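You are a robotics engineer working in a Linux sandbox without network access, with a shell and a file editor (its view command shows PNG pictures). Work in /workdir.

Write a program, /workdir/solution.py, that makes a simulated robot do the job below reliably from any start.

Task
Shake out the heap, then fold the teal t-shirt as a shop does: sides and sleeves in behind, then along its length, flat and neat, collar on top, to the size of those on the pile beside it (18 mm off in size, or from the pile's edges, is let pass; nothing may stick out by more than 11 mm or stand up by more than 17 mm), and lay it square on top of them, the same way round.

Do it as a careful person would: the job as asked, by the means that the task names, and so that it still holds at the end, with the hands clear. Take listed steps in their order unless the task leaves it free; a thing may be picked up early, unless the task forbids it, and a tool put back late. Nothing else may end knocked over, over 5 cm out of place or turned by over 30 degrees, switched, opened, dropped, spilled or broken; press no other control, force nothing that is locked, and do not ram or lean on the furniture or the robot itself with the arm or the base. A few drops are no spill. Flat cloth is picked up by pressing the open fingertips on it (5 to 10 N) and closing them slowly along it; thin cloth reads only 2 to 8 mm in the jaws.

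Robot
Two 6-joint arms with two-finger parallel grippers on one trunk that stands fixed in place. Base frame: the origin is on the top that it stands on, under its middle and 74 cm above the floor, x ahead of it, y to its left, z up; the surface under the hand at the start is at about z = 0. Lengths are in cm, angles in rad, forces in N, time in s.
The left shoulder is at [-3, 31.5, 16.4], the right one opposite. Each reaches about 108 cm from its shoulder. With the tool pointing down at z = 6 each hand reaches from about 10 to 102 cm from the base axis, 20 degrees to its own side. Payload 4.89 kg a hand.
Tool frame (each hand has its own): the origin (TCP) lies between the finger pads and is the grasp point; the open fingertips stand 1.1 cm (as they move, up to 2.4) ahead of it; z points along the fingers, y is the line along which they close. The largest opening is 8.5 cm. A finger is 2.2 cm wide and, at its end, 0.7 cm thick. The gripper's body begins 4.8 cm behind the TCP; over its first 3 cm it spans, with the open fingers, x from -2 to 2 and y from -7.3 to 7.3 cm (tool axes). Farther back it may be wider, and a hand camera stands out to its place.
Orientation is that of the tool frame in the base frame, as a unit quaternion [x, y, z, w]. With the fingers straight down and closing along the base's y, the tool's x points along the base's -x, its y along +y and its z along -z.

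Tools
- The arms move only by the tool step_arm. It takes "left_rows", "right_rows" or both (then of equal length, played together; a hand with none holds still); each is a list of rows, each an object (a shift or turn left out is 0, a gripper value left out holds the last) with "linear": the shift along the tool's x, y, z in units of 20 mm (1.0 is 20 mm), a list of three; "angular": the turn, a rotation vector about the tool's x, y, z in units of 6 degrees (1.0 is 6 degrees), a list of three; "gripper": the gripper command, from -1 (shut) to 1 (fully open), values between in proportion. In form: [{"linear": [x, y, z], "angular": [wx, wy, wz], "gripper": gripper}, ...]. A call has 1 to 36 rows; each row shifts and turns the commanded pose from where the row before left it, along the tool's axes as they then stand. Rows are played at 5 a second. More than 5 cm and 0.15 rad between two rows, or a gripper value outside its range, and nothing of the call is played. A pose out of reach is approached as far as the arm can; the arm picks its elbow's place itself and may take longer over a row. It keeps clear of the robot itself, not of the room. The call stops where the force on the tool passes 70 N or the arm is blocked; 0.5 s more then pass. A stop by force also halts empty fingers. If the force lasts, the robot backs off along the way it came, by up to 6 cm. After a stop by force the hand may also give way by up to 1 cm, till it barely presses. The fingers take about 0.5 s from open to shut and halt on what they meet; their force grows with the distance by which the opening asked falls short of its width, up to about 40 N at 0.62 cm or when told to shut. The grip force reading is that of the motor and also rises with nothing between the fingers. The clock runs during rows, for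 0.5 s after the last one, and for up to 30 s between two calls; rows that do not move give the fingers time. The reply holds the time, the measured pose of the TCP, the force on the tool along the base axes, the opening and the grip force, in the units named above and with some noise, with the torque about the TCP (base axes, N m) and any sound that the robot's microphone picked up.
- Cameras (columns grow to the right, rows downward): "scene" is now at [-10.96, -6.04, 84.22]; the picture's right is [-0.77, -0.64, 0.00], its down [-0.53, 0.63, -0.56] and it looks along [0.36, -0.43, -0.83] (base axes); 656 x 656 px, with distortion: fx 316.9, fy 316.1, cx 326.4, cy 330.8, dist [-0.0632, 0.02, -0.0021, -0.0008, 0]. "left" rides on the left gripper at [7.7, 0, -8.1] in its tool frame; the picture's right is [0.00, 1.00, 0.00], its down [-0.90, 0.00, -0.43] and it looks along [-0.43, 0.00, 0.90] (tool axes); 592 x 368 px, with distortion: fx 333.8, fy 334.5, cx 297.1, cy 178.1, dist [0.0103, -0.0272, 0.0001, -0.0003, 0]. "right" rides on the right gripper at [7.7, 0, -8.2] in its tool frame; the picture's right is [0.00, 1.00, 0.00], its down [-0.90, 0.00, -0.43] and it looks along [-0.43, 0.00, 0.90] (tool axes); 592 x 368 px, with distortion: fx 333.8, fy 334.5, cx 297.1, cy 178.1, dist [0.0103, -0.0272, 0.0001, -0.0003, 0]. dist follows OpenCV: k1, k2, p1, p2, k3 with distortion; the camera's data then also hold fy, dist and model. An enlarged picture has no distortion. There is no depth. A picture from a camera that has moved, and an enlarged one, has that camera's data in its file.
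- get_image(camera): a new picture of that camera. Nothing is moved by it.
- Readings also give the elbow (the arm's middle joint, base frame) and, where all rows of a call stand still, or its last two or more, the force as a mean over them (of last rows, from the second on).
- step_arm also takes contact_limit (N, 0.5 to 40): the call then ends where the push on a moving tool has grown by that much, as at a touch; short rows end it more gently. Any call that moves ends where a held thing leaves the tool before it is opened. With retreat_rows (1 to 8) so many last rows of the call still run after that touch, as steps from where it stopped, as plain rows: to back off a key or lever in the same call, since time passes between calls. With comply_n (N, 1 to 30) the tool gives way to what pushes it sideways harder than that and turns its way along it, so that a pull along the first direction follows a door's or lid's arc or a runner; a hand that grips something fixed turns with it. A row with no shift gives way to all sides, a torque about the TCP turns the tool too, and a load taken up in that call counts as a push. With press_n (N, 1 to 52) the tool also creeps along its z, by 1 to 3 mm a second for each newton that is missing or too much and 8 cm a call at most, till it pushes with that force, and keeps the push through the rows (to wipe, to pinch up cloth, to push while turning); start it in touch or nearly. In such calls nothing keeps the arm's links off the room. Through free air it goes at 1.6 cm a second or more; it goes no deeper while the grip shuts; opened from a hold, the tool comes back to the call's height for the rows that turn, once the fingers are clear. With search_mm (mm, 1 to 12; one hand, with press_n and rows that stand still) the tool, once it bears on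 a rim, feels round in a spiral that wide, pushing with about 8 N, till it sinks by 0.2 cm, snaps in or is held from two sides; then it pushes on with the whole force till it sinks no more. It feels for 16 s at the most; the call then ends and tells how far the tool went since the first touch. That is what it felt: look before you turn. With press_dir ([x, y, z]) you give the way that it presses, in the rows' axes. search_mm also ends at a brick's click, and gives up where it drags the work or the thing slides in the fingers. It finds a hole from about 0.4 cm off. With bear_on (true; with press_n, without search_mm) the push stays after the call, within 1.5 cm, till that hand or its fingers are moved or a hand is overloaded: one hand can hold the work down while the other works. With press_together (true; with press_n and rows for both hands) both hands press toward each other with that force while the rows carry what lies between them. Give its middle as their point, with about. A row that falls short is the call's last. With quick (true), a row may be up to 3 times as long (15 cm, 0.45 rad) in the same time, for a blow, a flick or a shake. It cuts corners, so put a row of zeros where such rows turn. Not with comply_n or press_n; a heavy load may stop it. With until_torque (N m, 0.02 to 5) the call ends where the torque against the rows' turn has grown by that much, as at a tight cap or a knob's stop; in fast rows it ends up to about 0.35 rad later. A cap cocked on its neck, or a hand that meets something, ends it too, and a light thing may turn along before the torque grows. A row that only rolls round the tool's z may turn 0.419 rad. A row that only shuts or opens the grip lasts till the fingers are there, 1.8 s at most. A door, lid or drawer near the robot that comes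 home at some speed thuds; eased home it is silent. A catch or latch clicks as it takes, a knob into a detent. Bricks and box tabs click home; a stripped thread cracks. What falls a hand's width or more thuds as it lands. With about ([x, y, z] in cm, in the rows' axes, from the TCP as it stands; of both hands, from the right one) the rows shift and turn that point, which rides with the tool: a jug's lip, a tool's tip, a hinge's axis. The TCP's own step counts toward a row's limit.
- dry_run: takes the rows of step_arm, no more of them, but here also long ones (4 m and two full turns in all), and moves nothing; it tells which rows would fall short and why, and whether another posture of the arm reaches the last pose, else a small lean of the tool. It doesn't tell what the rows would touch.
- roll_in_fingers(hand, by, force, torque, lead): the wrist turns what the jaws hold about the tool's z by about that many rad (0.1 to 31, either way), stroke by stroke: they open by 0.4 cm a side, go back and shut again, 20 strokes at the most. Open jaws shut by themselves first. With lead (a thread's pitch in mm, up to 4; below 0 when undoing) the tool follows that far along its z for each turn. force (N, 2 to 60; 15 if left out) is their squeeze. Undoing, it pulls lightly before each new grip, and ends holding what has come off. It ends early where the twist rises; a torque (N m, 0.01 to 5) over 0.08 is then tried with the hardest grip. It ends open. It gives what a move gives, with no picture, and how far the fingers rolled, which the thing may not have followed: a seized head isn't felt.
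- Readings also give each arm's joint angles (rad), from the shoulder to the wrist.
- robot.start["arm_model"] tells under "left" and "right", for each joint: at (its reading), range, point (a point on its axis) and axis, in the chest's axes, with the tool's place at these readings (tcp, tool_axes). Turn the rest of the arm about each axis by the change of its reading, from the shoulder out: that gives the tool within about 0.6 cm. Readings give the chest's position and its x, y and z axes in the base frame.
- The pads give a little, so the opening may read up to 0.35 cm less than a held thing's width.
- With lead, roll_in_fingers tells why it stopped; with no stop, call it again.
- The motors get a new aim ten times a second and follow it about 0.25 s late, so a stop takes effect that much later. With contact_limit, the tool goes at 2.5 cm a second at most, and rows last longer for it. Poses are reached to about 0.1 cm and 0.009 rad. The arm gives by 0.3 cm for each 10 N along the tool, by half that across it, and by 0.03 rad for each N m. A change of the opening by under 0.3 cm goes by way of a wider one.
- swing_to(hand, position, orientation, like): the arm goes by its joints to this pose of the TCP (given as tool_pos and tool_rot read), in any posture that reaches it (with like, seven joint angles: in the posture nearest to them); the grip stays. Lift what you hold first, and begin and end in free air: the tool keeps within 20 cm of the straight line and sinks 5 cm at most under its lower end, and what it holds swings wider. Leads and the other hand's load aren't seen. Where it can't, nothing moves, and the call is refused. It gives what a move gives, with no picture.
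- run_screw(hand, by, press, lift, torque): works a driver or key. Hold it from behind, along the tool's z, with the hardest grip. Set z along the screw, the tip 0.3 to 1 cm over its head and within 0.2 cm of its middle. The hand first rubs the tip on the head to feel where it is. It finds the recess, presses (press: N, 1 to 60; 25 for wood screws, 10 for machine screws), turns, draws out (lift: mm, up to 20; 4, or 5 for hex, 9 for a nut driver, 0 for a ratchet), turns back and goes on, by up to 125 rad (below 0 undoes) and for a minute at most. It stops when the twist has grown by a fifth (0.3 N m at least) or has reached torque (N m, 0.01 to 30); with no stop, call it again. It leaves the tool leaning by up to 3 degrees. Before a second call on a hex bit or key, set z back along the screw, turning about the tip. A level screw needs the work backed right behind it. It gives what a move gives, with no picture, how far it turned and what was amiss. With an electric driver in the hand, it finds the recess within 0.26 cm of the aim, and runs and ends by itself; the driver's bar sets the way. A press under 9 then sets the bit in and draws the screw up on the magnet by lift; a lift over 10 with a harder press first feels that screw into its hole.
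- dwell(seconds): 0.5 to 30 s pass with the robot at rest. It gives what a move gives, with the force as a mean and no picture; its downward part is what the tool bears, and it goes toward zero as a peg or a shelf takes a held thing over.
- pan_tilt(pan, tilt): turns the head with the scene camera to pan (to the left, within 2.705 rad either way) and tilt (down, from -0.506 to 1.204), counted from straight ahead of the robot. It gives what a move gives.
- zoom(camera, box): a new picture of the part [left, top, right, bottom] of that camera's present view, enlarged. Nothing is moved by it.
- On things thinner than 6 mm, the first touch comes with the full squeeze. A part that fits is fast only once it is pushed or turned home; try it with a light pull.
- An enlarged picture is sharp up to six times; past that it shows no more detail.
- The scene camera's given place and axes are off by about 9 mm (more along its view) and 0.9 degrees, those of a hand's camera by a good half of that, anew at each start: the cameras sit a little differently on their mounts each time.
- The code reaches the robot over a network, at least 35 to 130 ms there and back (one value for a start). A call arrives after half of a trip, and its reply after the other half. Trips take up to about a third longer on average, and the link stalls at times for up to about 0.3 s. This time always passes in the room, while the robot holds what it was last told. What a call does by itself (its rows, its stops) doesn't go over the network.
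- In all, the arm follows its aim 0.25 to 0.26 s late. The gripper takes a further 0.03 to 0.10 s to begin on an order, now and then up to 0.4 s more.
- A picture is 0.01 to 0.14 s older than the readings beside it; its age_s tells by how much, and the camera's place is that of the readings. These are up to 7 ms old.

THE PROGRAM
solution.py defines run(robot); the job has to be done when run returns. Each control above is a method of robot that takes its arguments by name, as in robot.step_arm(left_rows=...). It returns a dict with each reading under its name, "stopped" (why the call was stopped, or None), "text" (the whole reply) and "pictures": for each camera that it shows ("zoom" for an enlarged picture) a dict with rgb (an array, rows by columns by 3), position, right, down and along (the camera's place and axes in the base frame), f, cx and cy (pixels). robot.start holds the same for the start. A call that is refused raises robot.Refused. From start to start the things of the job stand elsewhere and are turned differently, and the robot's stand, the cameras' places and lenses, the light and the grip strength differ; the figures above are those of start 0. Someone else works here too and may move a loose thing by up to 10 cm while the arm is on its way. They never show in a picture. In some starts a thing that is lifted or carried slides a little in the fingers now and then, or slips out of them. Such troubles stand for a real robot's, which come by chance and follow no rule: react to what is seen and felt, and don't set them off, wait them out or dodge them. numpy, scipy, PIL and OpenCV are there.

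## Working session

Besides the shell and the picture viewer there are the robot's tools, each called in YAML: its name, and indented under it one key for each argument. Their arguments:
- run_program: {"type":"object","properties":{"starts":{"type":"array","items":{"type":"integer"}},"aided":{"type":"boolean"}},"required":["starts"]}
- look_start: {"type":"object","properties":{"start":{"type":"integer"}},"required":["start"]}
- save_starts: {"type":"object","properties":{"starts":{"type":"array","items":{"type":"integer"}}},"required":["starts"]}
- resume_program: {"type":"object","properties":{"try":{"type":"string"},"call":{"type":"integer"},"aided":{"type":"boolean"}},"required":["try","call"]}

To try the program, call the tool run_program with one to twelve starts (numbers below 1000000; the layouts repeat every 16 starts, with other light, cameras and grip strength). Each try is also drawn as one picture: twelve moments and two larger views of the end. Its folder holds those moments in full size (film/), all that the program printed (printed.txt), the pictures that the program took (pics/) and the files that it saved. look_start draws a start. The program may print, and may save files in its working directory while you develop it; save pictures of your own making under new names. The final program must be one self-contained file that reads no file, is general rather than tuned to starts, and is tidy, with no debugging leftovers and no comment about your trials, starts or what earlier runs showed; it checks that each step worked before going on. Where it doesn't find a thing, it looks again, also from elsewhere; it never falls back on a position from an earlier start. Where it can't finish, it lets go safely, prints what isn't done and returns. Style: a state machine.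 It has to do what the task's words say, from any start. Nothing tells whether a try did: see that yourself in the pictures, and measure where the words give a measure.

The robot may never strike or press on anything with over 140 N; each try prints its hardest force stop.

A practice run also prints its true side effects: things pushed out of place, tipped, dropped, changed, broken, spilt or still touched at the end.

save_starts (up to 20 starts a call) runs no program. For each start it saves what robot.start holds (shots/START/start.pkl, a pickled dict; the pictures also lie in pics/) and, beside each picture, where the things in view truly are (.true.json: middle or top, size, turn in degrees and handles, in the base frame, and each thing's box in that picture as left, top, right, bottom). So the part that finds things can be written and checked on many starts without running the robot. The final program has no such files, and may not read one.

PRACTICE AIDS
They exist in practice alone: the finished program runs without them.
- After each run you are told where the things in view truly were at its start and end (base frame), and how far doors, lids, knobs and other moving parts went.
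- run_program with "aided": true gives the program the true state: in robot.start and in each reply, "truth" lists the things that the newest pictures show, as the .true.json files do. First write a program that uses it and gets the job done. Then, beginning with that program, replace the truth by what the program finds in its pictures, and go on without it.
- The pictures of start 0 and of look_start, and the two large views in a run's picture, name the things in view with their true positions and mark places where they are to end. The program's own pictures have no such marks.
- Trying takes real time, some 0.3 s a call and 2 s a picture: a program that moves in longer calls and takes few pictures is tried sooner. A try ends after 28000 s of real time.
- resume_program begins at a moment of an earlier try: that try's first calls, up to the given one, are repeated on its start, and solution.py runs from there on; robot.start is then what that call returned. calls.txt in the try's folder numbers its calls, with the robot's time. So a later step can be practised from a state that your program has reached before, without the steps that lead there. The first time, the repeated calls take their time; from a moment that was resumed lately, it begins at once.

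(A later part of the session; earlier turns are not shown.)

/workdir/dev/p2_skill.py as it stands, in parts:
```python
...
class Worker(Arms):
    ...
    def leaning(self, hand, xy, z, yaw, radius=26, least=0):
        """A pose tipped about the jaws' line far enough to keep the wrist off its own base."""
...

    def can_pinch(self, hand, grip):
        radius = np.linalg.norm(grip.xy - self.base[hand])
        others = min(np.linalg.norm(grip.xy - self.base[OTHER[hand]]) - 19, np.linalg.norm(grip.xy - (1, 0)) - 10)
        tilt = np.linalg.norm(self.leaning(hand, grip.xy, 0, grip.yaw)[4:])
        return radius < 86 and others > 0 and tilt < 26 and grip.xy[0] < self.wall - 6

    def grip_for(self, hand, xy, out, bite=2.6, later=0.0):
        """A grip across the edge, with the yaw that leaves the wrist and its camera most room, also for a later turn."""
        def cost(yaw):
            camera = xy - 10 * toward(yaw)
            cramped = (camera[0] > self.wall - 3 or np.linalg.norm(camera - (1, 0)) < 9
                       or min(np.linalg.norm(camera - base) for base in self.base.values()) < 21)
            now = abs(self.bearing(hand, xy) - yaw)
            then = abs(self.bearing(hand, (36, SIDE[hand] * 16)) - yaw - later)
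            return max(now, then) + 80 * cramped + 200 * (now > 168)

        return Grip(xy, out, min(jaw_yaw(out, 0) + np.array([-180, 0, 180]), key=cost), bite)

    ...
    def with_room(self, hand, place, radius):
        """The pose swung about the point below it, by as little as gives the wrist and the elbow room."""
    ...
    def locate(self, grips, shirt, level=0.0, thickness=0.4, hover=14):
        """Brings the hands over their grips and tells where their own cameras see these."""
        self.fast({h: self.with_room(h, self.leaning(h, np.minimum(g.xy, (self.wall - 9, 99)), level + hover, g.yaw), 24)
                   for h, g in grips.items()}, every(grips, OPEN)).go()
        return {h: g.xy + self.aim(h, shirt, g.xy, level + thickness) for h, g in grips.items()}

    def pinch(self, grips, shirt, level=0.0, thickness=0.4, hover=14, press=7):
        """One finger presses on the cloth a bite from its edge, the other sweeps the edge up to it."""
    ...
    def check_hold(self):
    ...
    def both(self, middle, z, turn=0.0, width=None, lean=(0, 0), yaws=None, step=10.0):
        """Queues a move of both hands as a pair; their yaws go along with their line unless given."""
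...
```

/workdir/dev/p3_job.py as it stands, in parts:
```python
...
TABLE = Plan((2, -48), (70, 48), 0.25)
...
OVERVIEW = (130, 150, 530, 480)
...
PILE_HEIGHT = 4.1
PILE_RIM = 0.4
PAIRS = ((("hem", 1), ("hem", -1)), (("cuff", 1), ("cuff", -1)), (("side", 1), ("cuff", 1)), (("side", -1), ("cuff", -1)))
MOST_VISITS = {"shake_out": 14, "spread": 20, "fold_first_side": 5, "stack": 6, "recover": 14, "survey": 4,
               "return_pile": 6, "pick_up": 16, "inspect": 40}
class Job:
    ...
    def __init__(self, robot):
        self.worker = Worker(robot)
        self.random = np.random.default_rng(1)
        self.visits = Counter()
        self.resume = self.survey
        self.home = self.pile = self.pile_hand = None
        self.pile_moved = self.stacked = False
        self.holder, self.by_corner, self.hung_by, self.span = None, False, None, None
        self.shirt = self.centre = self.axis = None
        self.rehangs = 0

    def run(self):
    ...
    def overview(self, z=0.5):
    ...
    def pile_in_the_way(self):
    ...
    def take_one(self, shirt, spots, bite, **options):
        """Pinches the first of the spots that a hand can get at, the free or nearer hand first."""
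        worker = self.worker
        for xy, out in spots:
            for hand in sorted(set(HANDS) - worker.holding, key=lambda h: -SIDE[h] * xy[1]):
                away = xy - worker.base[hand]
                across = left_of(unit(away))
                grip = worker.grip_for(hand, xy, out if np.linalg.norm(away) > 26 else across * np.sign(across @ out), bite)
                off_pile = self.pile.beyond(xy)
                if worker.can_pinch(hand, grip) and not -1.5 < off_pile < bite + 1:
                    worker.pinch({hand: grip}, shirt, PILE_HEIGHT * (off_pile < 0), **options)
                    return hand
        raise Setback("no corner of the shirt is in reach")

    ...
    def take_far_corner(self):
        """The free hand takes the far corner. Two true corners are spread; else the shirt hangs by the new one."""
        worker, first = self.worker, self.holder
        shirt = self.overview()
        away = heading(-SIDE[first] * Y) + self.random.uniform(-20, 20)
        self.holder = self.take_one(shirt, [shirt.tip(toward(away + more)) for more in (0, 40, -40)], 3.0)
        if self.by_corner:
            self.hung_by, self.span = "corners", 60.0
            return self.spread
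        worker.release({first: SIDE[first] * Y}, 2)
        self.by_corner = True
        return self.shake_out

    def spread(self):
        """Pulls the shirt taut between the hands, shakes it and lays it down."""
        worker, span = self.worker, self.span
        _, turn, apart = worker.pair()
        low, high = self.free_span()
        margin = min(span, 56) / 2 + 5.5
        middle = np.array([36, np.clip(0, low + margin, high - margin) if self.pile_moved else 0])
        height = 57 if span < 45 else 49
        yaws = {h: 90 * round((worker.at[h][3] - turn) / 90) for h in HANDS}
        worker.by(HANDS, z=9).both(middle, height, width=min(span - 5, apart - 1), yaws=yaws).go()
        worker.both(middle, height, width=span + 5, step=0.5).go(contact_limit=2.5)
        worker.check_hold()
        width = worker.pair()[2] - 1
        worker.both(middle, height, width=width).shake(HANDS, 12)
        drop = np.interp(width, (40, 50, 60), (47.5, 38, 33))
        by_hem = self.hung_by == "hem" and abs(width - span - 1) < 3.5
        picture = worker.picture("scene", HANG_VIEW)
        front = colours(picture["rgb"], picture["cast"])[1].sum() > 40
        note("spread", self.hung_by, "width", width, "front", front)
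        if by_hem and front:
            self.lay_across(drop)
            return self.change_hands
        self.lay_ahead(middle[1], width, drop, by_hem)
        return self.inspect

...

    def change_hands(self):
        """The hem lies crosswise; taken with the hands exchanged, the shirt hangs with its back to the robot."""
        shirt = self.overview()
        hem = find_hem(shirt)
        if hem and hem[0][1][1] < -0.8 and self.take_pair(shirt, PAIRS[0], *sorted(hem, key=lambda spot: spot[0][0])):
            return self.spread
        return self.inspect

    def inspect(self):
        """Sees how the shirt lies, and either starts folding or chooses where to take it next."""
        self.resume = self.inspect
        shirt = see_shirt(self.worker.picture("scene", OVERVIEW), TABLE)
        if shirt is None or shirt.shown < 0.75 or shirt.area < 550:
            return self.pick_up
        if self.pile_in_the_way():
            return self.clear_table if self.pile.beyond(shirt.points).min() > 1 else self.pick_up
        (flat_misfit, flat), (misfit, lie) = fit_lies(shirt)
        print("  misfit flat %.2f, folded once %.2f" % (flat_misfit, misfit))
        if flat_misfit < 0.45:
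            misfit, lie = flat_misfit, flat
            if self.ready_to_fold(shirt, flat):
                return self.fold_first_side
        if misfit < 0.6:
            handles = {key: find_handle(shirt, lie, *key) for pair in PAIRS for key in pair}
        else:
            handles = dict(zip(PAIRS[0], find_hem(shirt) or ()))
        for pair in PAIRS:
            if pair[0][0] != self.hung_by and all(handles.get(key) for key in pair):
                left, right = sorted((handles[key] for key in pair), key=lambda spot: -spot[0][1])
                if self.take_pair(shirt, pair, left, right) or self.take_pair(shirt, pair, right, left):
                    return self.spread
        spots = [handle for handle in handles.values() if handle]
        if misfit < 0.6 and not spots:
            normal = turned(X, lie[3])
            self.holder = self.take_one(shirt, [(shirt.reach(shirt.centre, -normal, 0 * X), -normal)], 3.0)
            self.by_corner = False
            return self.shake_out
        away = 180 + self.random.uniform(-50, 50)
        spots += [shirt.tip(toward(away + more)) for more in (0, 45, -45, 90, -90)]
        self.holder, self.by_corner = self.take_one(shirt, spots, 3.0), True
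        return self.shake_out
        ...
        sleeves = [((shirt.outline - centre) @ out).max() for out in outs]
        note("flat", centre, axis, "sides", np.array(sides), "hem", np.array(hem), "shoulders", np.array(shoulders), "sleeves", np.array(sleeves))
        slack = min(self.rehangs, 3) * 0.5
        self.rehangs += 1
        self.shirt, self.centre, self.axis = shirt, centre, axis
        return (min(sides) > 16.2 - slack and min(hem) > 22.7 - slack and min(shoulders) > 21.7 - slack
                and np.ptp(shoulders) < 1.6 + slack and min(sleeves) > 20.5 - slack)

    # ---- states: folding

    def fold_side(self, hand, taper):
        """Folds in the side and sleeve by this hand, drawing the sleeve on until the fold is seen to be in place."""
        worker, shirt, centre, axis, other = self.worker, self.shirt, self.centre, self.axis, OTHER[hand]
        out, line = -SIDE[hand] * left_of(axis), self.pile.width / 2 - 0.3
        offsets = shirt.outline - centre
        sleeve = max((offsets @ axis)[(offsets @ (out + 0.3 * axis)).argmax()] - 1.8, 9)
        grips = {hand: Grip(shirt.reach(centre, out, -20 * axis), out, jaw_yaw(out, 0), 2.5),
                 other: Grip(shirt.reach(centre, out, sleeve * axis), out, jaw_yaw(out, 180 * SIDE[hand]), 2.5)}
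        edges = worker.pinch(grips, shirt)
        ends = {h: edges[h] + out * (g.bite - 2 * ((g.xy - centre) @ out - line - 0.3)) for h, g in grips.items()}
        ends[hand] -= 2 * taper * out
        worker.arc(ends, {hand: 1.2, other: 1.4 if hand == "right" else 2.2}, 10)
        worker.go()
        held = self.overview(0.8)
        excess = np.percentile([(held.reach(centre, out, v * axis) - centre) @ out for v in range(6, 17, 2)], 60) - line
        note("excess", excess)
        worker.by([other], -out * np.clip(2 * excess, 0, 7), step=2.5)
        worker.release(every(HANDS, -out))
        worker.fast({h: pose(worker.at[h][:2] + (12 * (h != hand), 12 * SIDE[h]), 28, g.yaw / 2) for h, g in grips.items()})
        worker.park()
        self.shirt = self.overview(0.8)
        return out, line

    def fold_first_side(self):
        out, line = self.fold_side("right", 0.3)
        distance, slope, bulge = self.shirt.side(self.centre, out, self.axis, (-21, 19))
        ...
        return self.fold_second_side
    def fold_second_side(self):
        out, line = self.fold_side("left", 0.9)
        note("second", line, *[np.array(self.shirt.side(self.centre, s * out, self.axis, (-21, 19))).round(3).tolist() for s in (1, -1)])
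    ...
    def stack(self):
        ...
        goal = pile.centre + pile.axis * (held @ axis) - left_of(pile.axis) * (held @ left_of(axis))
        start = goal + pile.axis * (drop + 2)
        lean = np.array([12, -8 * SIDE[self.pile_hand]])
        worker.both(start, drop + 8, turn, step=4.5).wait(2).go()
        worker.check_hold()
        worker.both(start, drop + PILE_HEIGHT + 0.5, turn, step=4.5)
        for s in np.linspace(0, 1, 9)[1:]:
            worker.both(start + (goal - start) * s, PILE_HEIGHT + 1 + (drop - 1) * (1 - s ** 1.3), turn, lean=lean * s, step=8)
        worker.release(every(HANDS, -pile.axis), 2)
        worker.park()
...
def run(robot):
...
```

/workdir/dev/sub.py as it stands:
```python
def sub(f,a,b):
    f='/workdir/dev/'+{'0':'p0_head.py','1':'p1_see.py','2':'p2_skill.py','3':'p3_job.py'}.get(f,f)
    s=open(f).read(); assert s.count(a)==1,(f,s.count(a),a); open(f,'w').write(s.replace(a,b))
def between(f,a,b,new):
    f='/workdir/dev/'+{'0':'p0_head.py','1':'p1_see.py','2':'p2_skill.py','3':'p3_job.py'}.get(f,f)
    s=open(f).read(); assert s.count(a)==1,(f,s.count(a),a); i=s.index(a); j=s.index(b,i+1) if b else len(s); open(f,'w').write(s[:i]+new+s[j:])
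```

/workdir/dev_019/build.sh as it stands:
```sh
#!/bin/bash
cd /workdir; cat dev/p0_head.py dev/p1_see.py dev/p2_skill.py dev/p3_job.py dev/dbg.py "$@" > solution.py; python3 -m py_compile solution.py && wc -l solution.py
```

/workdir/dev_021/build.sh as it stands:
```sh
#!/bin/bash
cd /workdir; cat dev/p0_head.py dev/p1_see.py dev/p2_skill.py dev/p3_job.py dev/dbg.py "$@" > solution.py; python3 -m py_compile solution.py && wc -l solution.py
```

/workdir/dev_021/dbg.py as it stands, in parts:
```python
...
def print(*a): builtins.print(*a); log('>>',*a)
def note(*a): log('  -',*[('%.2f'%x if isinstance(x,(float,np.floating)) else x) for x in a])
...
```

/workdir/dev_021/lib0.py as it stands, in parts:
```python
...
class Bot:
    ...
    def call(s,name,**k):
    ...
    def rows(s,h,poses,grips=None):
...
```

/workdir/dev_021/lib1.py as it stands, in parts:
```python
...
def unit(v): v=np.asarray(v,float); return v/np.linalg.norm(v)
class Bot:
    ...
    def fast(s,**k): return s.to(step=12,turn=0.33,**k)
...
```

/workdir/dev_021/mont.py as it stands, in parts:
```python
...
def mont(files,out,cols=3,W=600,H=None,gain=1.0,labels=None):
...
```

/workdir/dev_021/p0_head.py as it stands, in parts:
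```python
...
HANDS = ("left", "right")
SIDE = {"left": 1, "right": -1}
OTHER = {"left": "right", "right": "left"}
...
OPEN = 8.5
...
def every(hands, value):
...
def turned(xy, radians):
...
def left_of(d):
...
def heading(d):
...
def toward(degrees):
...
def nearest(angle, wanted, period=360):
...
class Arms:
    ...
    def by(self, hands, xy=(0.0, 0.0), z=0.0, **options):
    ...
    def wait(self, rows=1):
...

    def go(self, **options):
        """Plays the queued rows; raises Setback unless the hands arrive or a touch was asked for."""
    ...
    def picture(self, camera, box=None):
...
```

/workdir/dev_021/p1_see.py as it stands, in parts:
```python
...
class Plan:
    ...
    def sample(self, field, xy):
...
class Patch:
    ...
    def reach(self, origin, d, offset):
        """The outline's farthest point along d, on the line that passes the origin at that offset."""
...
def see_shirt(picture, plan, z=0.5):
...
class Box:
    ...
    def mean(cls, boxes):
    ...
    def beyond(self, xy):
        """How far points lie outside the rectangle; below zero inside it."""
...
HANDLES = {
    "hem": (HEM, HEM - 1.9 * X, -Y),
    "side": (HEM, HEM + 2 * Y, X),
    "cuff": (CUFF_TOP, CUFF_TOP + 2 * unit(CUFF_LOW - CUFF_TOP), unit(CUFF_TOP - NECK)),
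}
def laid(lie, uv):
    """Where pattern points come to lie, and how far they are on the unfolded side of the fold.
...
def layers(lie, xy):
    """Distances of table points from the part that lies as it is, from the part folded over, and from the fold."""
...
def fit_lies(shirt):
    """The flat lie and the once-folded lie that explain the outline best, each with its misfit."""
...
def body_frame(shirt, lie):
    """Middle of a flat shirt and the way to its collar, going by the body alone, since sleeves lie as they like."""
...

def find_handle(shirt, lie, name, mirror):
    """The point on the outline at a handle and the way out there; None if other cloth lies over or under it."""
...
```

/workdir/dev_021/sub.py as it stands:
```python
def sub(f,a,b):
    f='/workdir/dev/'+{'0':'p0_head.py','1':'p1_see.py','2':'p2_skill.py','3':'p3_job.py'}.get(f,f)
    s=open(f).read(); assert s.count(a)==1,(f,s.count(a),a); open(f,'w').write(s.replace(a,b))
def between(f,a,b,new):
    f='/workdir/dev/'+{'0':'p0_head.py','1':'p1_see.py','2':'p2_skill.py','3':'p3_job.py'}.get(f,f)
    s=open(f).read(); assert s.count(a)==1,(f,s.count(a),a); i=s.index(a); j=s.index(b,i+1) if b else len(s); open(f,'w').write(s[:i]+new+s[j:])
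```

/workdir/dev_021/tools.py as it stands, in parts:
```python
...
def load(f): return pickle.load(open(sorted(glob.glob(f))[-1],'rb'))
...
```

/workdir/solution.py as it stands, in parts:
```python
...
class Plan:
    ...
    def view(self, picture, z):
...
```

View /workdir/pics/lays.png

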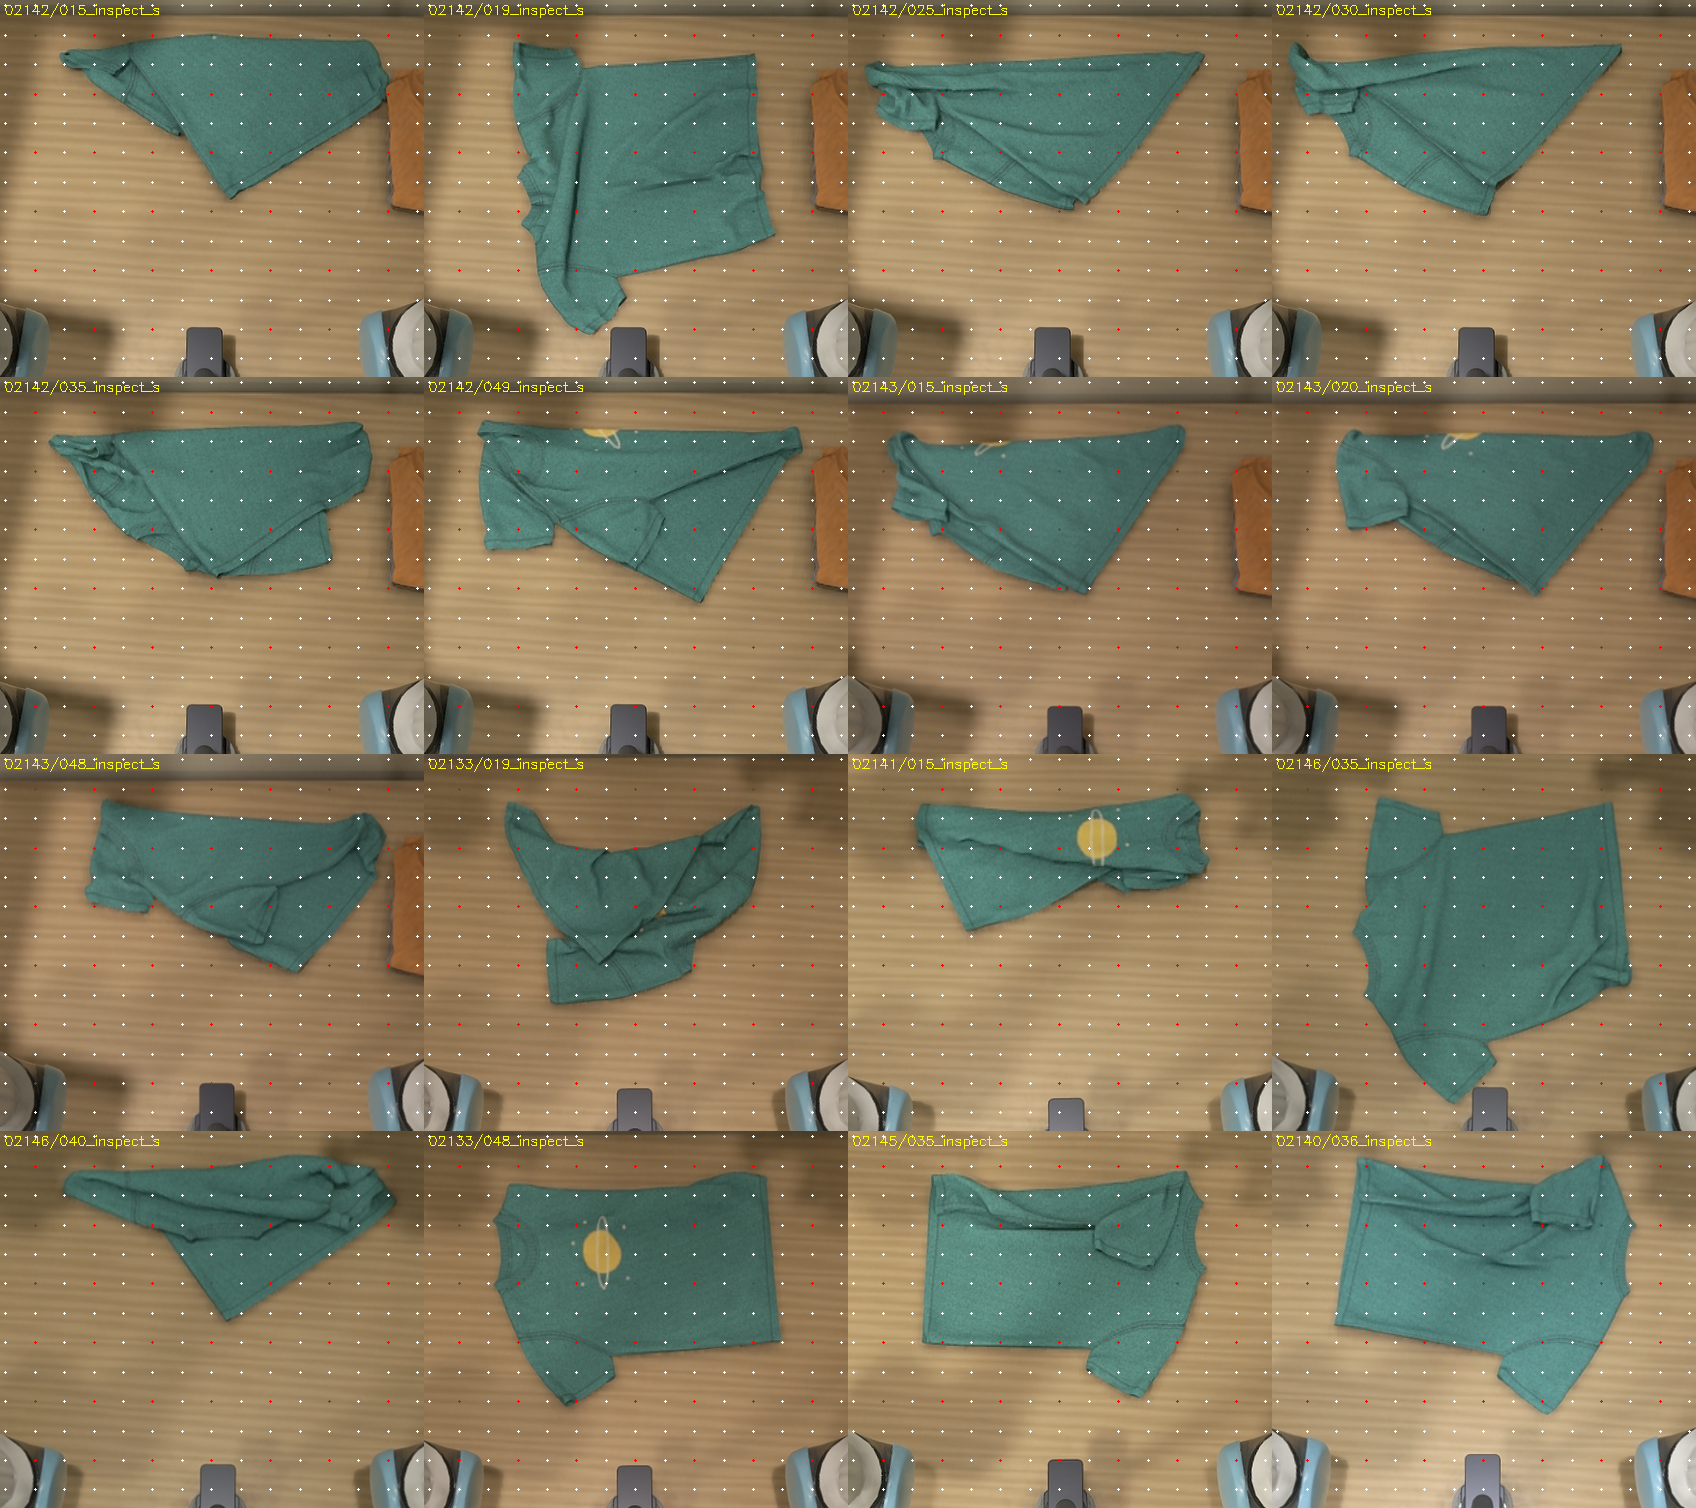

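```bash
cd /workdir; python3 - <<'E'
import sys; sys.path.insert(0,'dev')
from sub import *
between('1','def find_handle(',None,'''def find_handle(shirt, lie, name, mirror, inset=0.0):
    """The point on the outline at a handle and the way out there; None if other cloth lies over or under it."""
    corner, point, out = (np.multiply(v, (mirror, 1)) for v in HANDLES[name])
    point = point + inset * unit(point - corner)
    (corner, point, inner, deep), depth = laid(lie, np.array([corner, point, point - out, point - 4 * out]))
    if abs(depth[1]) < 7:
        along = left_of(turned(X, lie[3]))
        tip, out = shirt.tip(along * np.sign(along @ (point - shirt.centre)))
        return (tip, out) if np.linalg.norm(tip - point) < 9 else None
    kept, folded, _ = layers(lie, np.array([point, deep]))
    near = shirt.outline[np.linalg.norm(shirt.outline - point, axis=1) < (3 if inset else 6.5)]
    if (folded if depth[1] > 0 else kept).min() < 0.5 or len(near) < 8:
        return None
    out = unit(point - inner)
    if not inset:
        point = point + near[(near @ unit(out + unit(corner - point))).argmax()] - corner
    ahead = near[abs((near - point) @ left_of(out)) < 0.8]
    return point + out * ((ahead - point) @ out).max(initial=0), out


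def hem_direction(shirt):
    """The way to an end of the outline that is as wide and as square as a hem; None if there is no such end."""
    rim = np.array([(0, u) for u in range(-15, 16, 3)] + [(-v, s * HEM[0]) for s in (1, -1) for v in range(3, 22, 3)])

    def misfit(angle):
        along, across = turned(shirt.outline, -np.radians(angle)).T
        near = across[along > along.max() - 8]
        middle = np.array([along.max() - 0.4, (near.max() + near.min()) / 2])
        return abs(shirt.plan.sample(shirt.outside, turned(middle + rim, np.radians(angle)))).mean()

    angle = min(range(0, 360, 2), key=misfit)
    return toward(angle) if misfit(angle) < 0.9 else None


def hem_handles(shirt, d):
    """Handles beside the two corners at the outline's end toward d; none unless these are a hem's width apart."""
    corners = [shirt.tip(unit(d + 0.7 * s * left_of(d)))[0] for s in (1, -1)]
    if not 24 < np.linalg.norm(corners[0] - corners[1]) < 39:
        return []
    handles = []
    for corner, other in zip(corners, corners[::-1]):
        ring = shirt.outline[abs(np.linalg.norm(shirt.outline - corner, axis=1) - 7) < 0.5]
        along = unit(ring[(ring @ unit(other - corner)).argmax()] - corner)
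        out = left_of(along) * np.sign(left_of(along) @ d)
        near = shirt.outline[np.linalg.norm(shirt.outline - corner, axis=1) < 4]
        point = corner + 1.9 * along
        handles.append((point + out * ((near - point) @ out)[abs((near - point) @ along) < 0.8].max(initial=0), out))
    return handles
''')
sub('0','''    def go(self, **options):''','''    def reachable(self, *stops):
        """Whether the arms could pass through these goals, by the robot's own dry run."""
        at, rows, self.rows = dict(self.at), self.rows, []
        for goals in stops:
            self.fast(goals)
        trial = {h + "_rows": [row.get(h, {}) for row in self.rows[:36]] for h in stops[0]}
        self.at, self.rows = at, rows
        return "fall short" not in self.call("dry_run", **trial)["text"]

    def go(self, **options):''')
between('2','    def can_pinch(','    def grip_for(','''    def hovering(self, grips, z):
        return {h: self.with_room(h, self.leaning(h, np.minimum(g.xy, (self.wall - 9, 99)), z, g.yaw), 24)
                for h, g in grips.items()}

    def can_pinch(self, grips):
        low = {h: self.leaning(h, g.xy - g.out, 2, g.yaw) for h, g in grips.items()}
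        for hand, grip in grips.items():
            others = min(np.linalg.norm(grip.xy - self.base[OTHER[hand]]) - 19, np.linalg.norm(grip.xy - (1, 0)) - 10)
            if others < 0 or np.linalg.norm(low[hand][4:]) > 25 or grip.xy[0] > self.wall - 6:
                return False
        return self.reachable(self.hovering(grips, 14), low)

''')
sub('2','''        self.fast({h: self.with_room(h, self.leaning(h, np.minimum(g.xy, (self.wall - 9, 99)), level + hover, g.yaw), 24)
                   for h, g in grips.items()}, every(grips, OPEN)).go()
''','''        self.fast(self.hovering(grips, level + hover), every(grips, OPEN)).go()
''')
sub('3','''                if worker.can_pinch(hand, grip) and not -1.5 < off_pile < bite + 1:''','''                if not -1.5 < off_pile < bite + 1 and worker.can_pinch({hand: grip}):''')
sub('3','''        self.holder, self.by_corner, self.hung_by, self.span = None, False, None, None
''','''        self.holder, self.by_corner, self.span = None, False, None
        self.hangs = []
''')
sub('3','''            self.hung_by, self.span = "corners", 60.0
''','''            self.hangs.append("corners")
            self.span = 60.0
''')
sub('3','''        by_hem = self.hung_by == "hem" and abs(width - span - 1) < 3.5
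''','''        by_hem = self.hangs[-1] == "hem" and width < 38
''')
sub('3','''        note("spread", self.hung_by, "width", width, "front", front)
        if by_hem and front:''','''        note("spread", self.hangs[-1], "width", width, "front", front)
        if by_hem and front and width > 29:''')
between('3','    def change_hands(','    # ---- states: folding','''    def change_hands(self):
        """The hem lies crosswise; taken with the hands exchanged, the shirt hangs with its back to the robot."""
        shirt = self.overview()
        hem = hem_handles(shirt, -Y)
        self.hangs.append("across")
        if hem and self.take_pair(shirt, "hem", *sorted(hem, key=lambda spot: spot[0][0])):
            return self.spread
        return self.inspect

    def inspect(self):
        """Sees how the shirt lies, and either starts folding or chooses where to take it next."""
        self.resume = self.inspect
        shirt = see_shirt(self.worker.picture("scene", OVERVIEW), TABLE)
        if shirt is None or shirt.shown < 0.75 or shirt.area < 550:
            return self.pick_up
        if self.pile_in_the_way():
            return self.clear_table if self.pile.beyond(shirt.points).min() > 1 else self.pick_up
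        (flat_misfit, flat), (misfit, lie) = fit_lies(shirt)
        print("  misfit flat %.2f, folded once %.2f" % (flat_misfit, misfit))
        if flat_misfit < 0.7:
            misfit, lie = flat_misfit, flat
            if self.ready_to_fold(shirt, flat):
                return self.fold_first_side
        pairs = handle_pairs(shirt, lie if misfit < 0.7 else None)
        for name, *pair in pairs:
            if all(pair) and self.hangs[-MOST_IN_A_ROW[name]:] != [name] * MOST_IN_A_ROW[name]:
                left, right = sorted(pair, key=lambda spot: -spot[0][1])
                if self.take_pair(shirt, name, left, right) or self.take_pair(shirt, name, right, left):
                    return self.spread
        spots = [spot for _, *pair in pairs for spot in pair if spot]
        if misfit < 0.7 and not spots:
            normal = turned(X, lie[3])
            self.holder = self.take_one(shirt, [(shirt.reach(shirt.centre, -normal, 0 * X), -normal)], 3.0)
            self.by_corner = False
            return self.shake_out
        away = 180 + self.random.uniform(-50, 50)
        spots += [shirt.tip(toward(away + more)) for more in (0, 45, -45, 90, -90)]
        self.holder, self.by_corner = self.take_one(shirt, spots, 3.0), True
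        return self.shake_out

    def take_pair(self, shirt, name, left, right):
        """Pinches two handles, if the hands can get at them this way round."""
        worker = self.worker
        turn, apart = nearest(90 - heading(left[0] - right[0]), 0), np.linalg.norm(left[0] - right[0])
        grips = {h: worker.grip_for(h, *spot, later=turn) for h, spot in zip(HANDS, (left, right))}
        if abs(turn) > 115 or apart < 18 or self.pile.beyond(np.array([left[0], right[0]])).min() < 3:
            return False
        if not worker.can_pinch(grips):
            return False
        self.hangs.append(name)
        self.span = SPANS[name]
        worker.pinch(grips, shirt)
        return True

    def ready_to_fold(self, shirt, lie):
        """Whether the shirt lies face down, collar toward the robot, with its body spread and its shoulders straight."""
        centre, axis = body_frame(shirt, lie)
        if shirt.front is not None or axis[0] > -0.95 or abs(centre[1]) > 4:
            return False
        outs = [s * left_of(axis) for s in (1, -1)]

        def extent(d, offset):
            return (shirt.reach(centre, d, offset) - centre) @ d

        if min(((shirt.outline - centre) @ out).max() for out in outs) < 19.6:
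            return False
        sides = [extent(out, v * axis) for out in outs for v in (-20, -12, -4)]
        hem = [extent(-axis, 14 * out) for out in outs]
        shoulders = [extent(axis, 8.3 * out) for out in outs]
        slopes = [extent(axis, 12 * out) - extent(axis, 19 * out) for out in outs]
        note("flat", centre, axis, "sides", np.array(sides), "hem", np.array(hem), "shoulders", np.array(shoulders), "slopes", np.array(slopes))
        slack = min(self.rehangs, 5) * 0.25
        self.rehangs += 1
        self.shirt, self.centre, self.axis = shirt, centre, axis
        return (min(sides) > 16.1 - slack and min(hem) > 22.7 - slack and min(shoulders) > 21.5 - slack
                and np.ptp(shoulders) < 1.6 + slack and max(slopes) < 4.6 + 2 * slack)

''')
sub('3','''PAIRS = ((("hem", 1), ("hem", -1)), (("cuff", 1), ("cuff", -1)), (("side", 1), ("cuff", 1)), (("side", -1), ("cuff", -1)))
''','''SPANS = {"hem": 31.4, "cuff": 51.3, "side": 35.3}
MOST_IN_A_ROW = {"hem": 3, "cuff": 1, "side": 2}
''')
open('dev/p1_see.py','a').write('''

def handle_pairs(shirt, lie):
    """Named pairs of handles to hang the shirt by, the most promising first; a covered handle is None."""
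    d = hem_direction(shirt)
    square = [("hem", *pair) for pair in [d is not None and hem_handles(shirt, d)] if pair]
    if lie is None:
        return square
    hem, side, cuff = ([find_handle(shirt, lie, name, mirror) for mirror in (1, -1)] for name in ("hem", "side", "cuff"))
    beside = [spot or find_handle(shirt, lie, "hem", mirror, 3.5) or find_handle(shirt, lie, "hem", mirror, 7)
              for spot, mirror in zip(hem, (1, -1))]
    sides = sorted(zip(side, cuff), key=lambda pair: sum(spot[0][0] for spot in pair if spot))
    return square + [("hem", *hem), ("cuff", *cuff), *(("side", *pair) for pair in sides), ("hem", *beside)]
''')
sub('3','''        held = self.overview(0.8)
        excess = np.percentile([(held.reach(centre, out, v * axis) - centre) @ out for v in range(6, 17, 2)], 60) - line
        note("excess", excess)
        worker.by([other], -out * np.clip(2 * excess, 0, 7), step=2.5)
''','''        seen = self.overview(0.8).edge - centre
        fold = seen[(abs(seen @ axis - 14) < 6) & (seen @ out > line - 2)] @ out
        excess = np.percentile(fold, 60) - line if len(fold) > 6 else 0.0
        note("excess", excess, len(fold))
        worker.by([other], -out * np.clip(2 * excess - 0.5, 0, 5), step=2.5)
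''')
sub('3','self.pile.width / 2 - 0.3\n','self.pile.width / 2 - 0.4\n')
sub('3','''self.fold_side("left", 0.9)''','''self.fold_side("left", 0.4)''')
sub('3','''self.fold_side("right", 0.3)''','''self.fold_side("right", 0.2)''')
sub('3','''        start = goal + pile.axis * (drop + 2)
        lean = np.array([12, -8 * SIDE[self.pile_hand]])
        worker.both(start, drop + 8, turn, step=4.5).wait(2).go()
        worker.check_hold()
        worker.both(start, drop + PILE_HEIGHT + 0.5, turn, step=4.5)
        for s in np.linspace(0, 1, 9)[1:]:
            worker.both(start + (goal - start) * s, PILE_HEIGHT + 1 + (drop - 1) * (1 - s ** 1.3), turn, lean=lean * s, step=8)
''','''        start = goal + pile.axis * (drop + 4.5)
        lean = np.array([12, -8 * SIDE[self.pile_hand]])
        worker.both(start, drop + 8, turn, step=4.5).wait().go()
        worker.check_hold()
        worker.both(start, drop + 3, turn, step=4.5)
        for s in np.linspace(0, 1, 10)[1:]:
            worker.both(start + (goal - start) * s, PILE_HEIGHT + 1 + (drop - 2) * (1 - s ** 1.5), turn, lean=lean * s, step=8)
''')
E
python3 - <<'E'
import numpy as np
HEM, ARMPIT, CUFF_LOW, CUFF_TOP, NECK = np.array([[17.6, -23.9], [17.6, 5.4], [21.4, 4.6], [26.6, 14.2], [5.8, 24.2]])
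c=CUFF_TOP+2*(CUFF_LOW-CUFF_TOP)/np.linalg.norm(CUFF_LOW-CUFF_TOP); print(2*c[0], np.linalg.norm(c-HEM-[0,2]))
E
grep -n "dry_run" dev/*.py | head; cat dev/m9.py | head -70; grep -h -A3 'would fall short\|every row' runs/0[01]*/log.txt runs/0[01]*/printed.txt 2>/dev/null | cut -c1-250 | head -8
```

```text
51.29486740583699 35.271717376456486
dev/e11.py:6:    t=a.robot.dry_run(**{h+'_rows':[r.get(h,{}) for r in rows] for h in HANDS})['text']
dev/e9.py:5:    t=a.robot.dry_run(**{h+'_rows':rows})['text']
dev/p0_head.py:195:        return "fall short" not in self.call("dry_run", **trial)["text"]
import os,sys; os.makedirs('/tmp/mk'+sys.argv[1],exist_ok=True); os.chdir('/tmp/mk'+sys.argv[1]); os.system('rm -f *.jpg *.pkl')
exec(open('/workdir/dev/mock.py').read()); exec(open('/workdir/solution.py').read())
exec(open('/workdir/dev/arm.py').read(),G:={})
CASES={'a':dict(heap=(37,-28),pile=(17.6,-60.3,8),wall=72,side=-80),'b':dict(heap=(26,0),pile=(-1.7,-21.5,5),wall=62,side=-51.3),'c':dict(heap=(27,-42),pile=(11,-76,-17),wall=66,side=-95),'d':dict(heap=(29,-26),pile=(23,-64,-6),wall=66,side=-83)}
W=dict(CASES[sys.argv[1]]); W['pile']=np.array(W['pile'],float); W.update(z=2,planet=None,front=[True,False],hang=False)
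t=np.linspace(0,2*np.pi,30,endpoint=False); blob=np.c_[10*np.cos(t),10*np.sin(t)]; blob[22]*=1.4; W['shirt']=[blob+W['heap']]
def rect(c,a,w,l): return np.array([c+turned(np.array([i*l/2,j*w/2]),np.radians(a)) for i,j in((1,1),(1,-1),(-1,-1),(-1,1))])
def lie(q):
    P=np.vstack([np.linspace(a,b,20,endpoint=False) for a,b in zip(PATTERN,np.roll(PATTERN,-1,0))]); w,d=laid(np.array(q,float),P); n=turned(X,q[3])
    raw=turned(P,q[2])+q[:2]; return [raw-np.minimum(d,0)[:,None]*n, w-np.maximum(d,0)[:,None]*n]
ref=pickle.load(open('/workdir/runs/017_start13/001_flat_s.pkl','rb')); st=dict(pickle.load(open('/workdir/shots/0/start.pkl','rb')),text='',stopped=None)
full=pickle.load(open('/workdir/runs/007_start13/01_start.pkl','rb'))
def pics(cam,box):
    if cam=='scene': p={k:v for k,v in (ref if box else full).items() if k not in('truth','read')}; p['dist']=None; H,Wd=p['rgb'].shape[:2]
    else:
        x,R=M.P[cam]; p=dict(position=x+R@[7.7,0,-8.15],right=R@[0,1,0],down=R@[-.903,0,-.43],along=R@[-.43,0,.903],f=334.,cx=297.,cy=178.); H,Wd=368,592
    u,v=np.meshgrid(np.arange(Wd),np.arange(H)); d=((u-p['cx'])/p['f'])[...,None]*p['right']+((v-p['cy'])/p.get('fy',p['f']))[...,None]*p['down']+p['along']
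    P=p['position']+d*(-p['position'][2]/np.minimum(d[...,2],-1e-3))[...,None]
    im=np.empty((H,Wd,3),np.uint8); im[:]=(170,150,116); im[(P[...,0]<W['wall'])&(P[...,1]>W['side'])&(P[...,1]<75)]=(190,150,98)
    def fill(poly,z,c):
        if len(poly)<9: poly=np.vstack([np.linspace(a,b,20,endpoint=False) for a,b in zip(poly,np.roll(poly,-1,0))])
        Q=np.c_[poly,np.full(len(poly),z)]-p['position']; zz=np.maximum(Q@p['along'],2)
        uv=np.c_[p['f']*(Q@p['right'])/zz+p['cx'],p.get('fy',p['f'])*(Q@p['down'])/zz+p['cy']]
        uv=uv[Q@p['along']>2]
        if len(uv)>2: cv2.fillPoly(im,[np.round(uv*16).astype(np.int32)],c,shift=4)
    c,a=W['pile'][:2],W['pile'][2]; fill(rect(c,a,21,23.7),3.1,(185,108,50)); fill(rect(c+7*toward(a),a,8,0.6),4.1,(150,88,40))
    for poly in W['shirt']: fill(poly,W['z'],(66,110,98))
    if W['planet'] is not None and not(box and box[1]==20): fill(blob*.25+W['planet'],W['z'],(200,165,60))
    if box and box[1]==20 and W['hang']: fill(blob*.25+W['shirt'][0].mean(0),W['z'],(200,165,60))
    return dict(p,rgb=im)
M=Mock(st,pics); _out=M.out; Q={'left':G['L'].at.copy(),'right':G['Rr'].at.copy()}; done=[0]
def out():
    worst={}
    for T in M.trace[done[0]:]:
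        pts={}
        for A in(G['L'],G['Rr']):
            x,R=T[A.h]; q,e=A.ik(x,R,Q[A.h],25); Q[A.h]=q; _,_,P,Ax=A.fk(q); g=3.9+3.4*M.o[A.h+'_opening']/8.5 if 0 else 6.4+.9*M.o[A.h+'_opening']/8.5
            n=Ax[1]*np.sign(Ax[1]@(P[5]-P[0])); hv=lambda p:p-n*(n@(p-P[0]))
            balls=[(hv(P[2])+13.8*n,6.5),(hv(P[2]),7),(hv(P[3]),5),(P[5],5),(x-18*R[:,2],4.5),(x+R@[7.7,0,-8.2],2),(x+R@[0,g-1,-7],1),(x+R@[0,1-g,-7],1)]
            bad={'ik':0.3-e,'wall':min(W['wall']+2-b[0]-r for b,r in balls)-.5,'side':min(b[1]-r-W['side']+2 for b,r in balls)-1.5,'q6':(3.0-abs(q[5]))*57,'cam':x[2]+(R@[7.7,0,-8.2])[2]-6.5,'rad':np.linalg.norm(P[5][:2]-P[0][:2])-22.5}
            for k,v in bad.items():
                if v<0 and v<worst.get((A.h,k),(0,))[0]: worst[A.h,k]=(round(v,1),x.round(0))
            seg=lambda a,b,r,nm:[(a+(b-a)*t,r,nm) for t in np.linspace(0,1,7)]
            sh=np.r_[P[0][:2],16.3]; pts[A.h]=seg(sh,sh+14*n,6.3,'hous')+seg(sh+13.8*n,hv(P[2])+13.8*n,5.5,'upper')+seg(hv(P[2]),hv(P[3]),4.5,'fore')+seg(P[5],x-9*R[:,2],4.3,'wrist')+seg(x-9*R[:,2],x,2,'fing')+[(balls[5][0],2.3,'cam'),(*balls[6],'kn'),(*balls[7],'kn')]
            mast=seg(np.array([-1,0,0.]),np.array([-6,0,60.]),4,'mast')+seg(np.array([-1,0,12.]),np.array([4,0,12.]),3,'plate')
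            v=min((np.linalg.norm(a-b)-r-s_-.5,m,k) for a,r,m in pts[A.h][21:] for b,s_,k in mast+pts[A.h][:14])
            if v[0]<0 and v[0]<worst.get((A.h,'self'),(0,))[0]: worst[A.h,'self']=(round(v[0],1),v[1:],x.round(0))
        Lp,Rp=(np.array([np.r_[a,r] for a,r,_ in pts[h]]) for h in HANDS); D=np.linalg.norm(Lp[:,None,:3]-Rp[:,:3],axis=-1)-Lp[:,3:]-Rp[:,3]-1; i,j=np.unravel_index(D.argmin(),D.shape)
        if D.min()<worst.get(('both','gap'),(0,))[0]: worst['both','gap']=(round(D.min(),1),pts['left'][i][2],pts['right'][j][2],T['left'][0].round(0),T['right'][0].round(0))
    for k,v in worst.items(): log('XX',_D.get('state'),*k,*v)
    done[0]=len(M.trace)
    for h in Q: M.o[h+'_joint angles']=list(np.insert(Q[h],2,0))
    return _out()
M.out=out; _step=M.step_arm
def step(contact_limit=None,**k):
    if contact_limit:
        n=len(k.get('left_rows') or k['right_rows']); keep=3 if 'left_rows' not in k else int(n*.55)
        k={a:v[:keep] for a,v in k.items()}
    return _step(**k)
M.step_arm=step
def after(cls,name,f):
    g=getattr(cls,name)
    def h(s,*a,**k):
        _D['state']=name; r=g(s,*a,**k); f(s,*a); return r
    h.__name__=name; setattr(cls,name,h)
def line(s):
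    sd=SIDE[s.holder]; y=s.worker.at[s.holder][1]; W.update(z=.5,shirt=[np.array([[36,y],[44,y-sd*28],[37,y-sd*44],[28,y-sd*30]])])
after(Job,'shake_out',line)
def ahead(s,y,w,drop,hem):
    far=s.worker.wall
left (-16, -22) (0, 0) 14 rows: left hand would fall short: row 9, 10, 11, 12, 13, 14 (row 9: the arm would meet the other arm; short by 0.6 cm and 0.0 rad; no clear posture reaches the last pose from here; it does with the tool turned by [-0.192, 0.
left (-16, -22) (15, 0) 14 rows: left hand would fall short: row 10, 11, 12, 13, 14 (row 10: the arm would meet the other arm; short by 10.6 cm and 0.0 rad; another posture of the arm reaches the last pose)
left (-16, -22) (30, 0) 15 rows: left hand would fall short: row 11, 12, 13, 14, 15 (row 11: the arm would meet the other arm; short by 10.2 cm and 0.0 rad; no clear posture reaches the last pose from here; it does with the tool turned by [0.0, -0.26
left (-16, -22) (45, 0) 15 rows: left hand would fall short: row 9, 11, 12, 13, 14, 15 (row 9: the arm would meet the other arm; short by 0.7 cm and 0.035 rad; no clear posture reaches the last pose from here; it does with the tool turned by [0.0, -0
left (-16, -22) (20, -20) 15 rows: left hand would fall short: row 8, 9, 10, 11, 12, 13, 14, 15 (row 8: the arm would meet the other arm; short by 6.2 cm and 0.367 rad; no clear posture reaches the last pose from here; it does with the tool turned by
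right (-16, -22) (0, 0) 10 rows: every row is in reach
right (-16, -22) (0, 15) 10 rows: every row is in reach
right (-16, -22) (0, 30) 10 rows: right hand would fall short: row 7, 8, 9, 10 (row 7: the arm would meet the robot's body; short by 1.3 cm and 0.0 rad; another posture of the arm reaches the last pose)
```

```bash
cd /workdir; python3 - <<'E'
import sys; sys.path.insert(0,'dev')
from sub import *
sub('1','''    d = hem_direction(shirt)
    square = [("hem", *pair) for pair in [d is not None and hem_handles(shirt, d)] if pair]
    if lie is None:
        return square
''','''    if lie is None:
        d = hem_direction(shirt)
        hem = [] if d is None else hem_handles(shirt, d)
        return [("hem", *hem)] if hem else []
''')
sub('1','return square + [("hem", *hem)','return [("hem", *hem)')
sub('2','''            others = min(np.linalg.norm(grip.xy - self.base[OTHER[hand]]) - 19, np.linalg.norm(grip.xy - (1, 0)) - 10)
            if others < 0 or''','''            own, other, mast = (np.linalg.norm(grip.xy - xy) for xy in (self.base[hand], self.base[OTHER[hand]], X))
            if own > 86 or other < 19 or mast < 10 or''')
E
dev/build.sh; cat > dev/t6.py <<'E'
import sys,glob,pickle,os; sys.path.insert(0,'/workdir'); sys.path.insert(0,'/workdir/dev'); os.chdir('/tmp')
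from solution import *
from mont import mont
ims=[];lab=[]
for q in sys.argv[2:]:
    f=glob.glob('/workdir/runs/%s_start%s_*.pkl'%tuple(q.split(':')))[0]
    p=pickle.load(open(f,'rb')); sh=see_shirt(p,TABLE); im=np.ascontiguousarray(TABLE.view(p,0.5)[::-1,::-1,::-1])
    px=lambda xy:(int((48-xy[1])/.25),int((70-xy[0])/.25))
    if 'overview' in f: pairs=[('across',*hem_handles(sh,-Y))]; m=0
    else:
        (fm,flat),(m,lie)=fit_lies(sh)
        if fm<.7: m,lie=fm,flat
        pairs=handle_pairs(sh,lie if m<.7 else None)
    ok=[x for x in pairs if all(x[1:])]
    for k,(n,*pair) in list(enumerate(ok[:2]))[::-1]:
        for xy,o in pair: cv2.arrowedLine(im,px(xy),px(xy+4*o),[(0,0,255),(255,0,0)][k],2)
    ims.append(im[10:,50:-50]); lab.append('%s %.2f %s'%(q[4:],m,' '.join(x[0] for x in ok)))
mont(ims,'/workdir/pics/%s.png'%sys.argv[1],6,290,labels=lab)
E
python3 dev/t6.py hp 021:42/015 021:42/019 021:42/025 021:42/030 021:42/035 021:42/049 021:43/015 021:43/020 021:43/048 021:33/019 021:41/015 021:46/035 021:46/040 021:33/048 021:45/035 021:40/036 021:40/053 021:41/024 021:42/043 021:33/057 021:46/053 021:35/027 021:32/043 021:36/053 021:36/024 021:42/039 021:39/020 021:32/047 021:46/031 021:43/024
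```

```text
1449 solution.py
```

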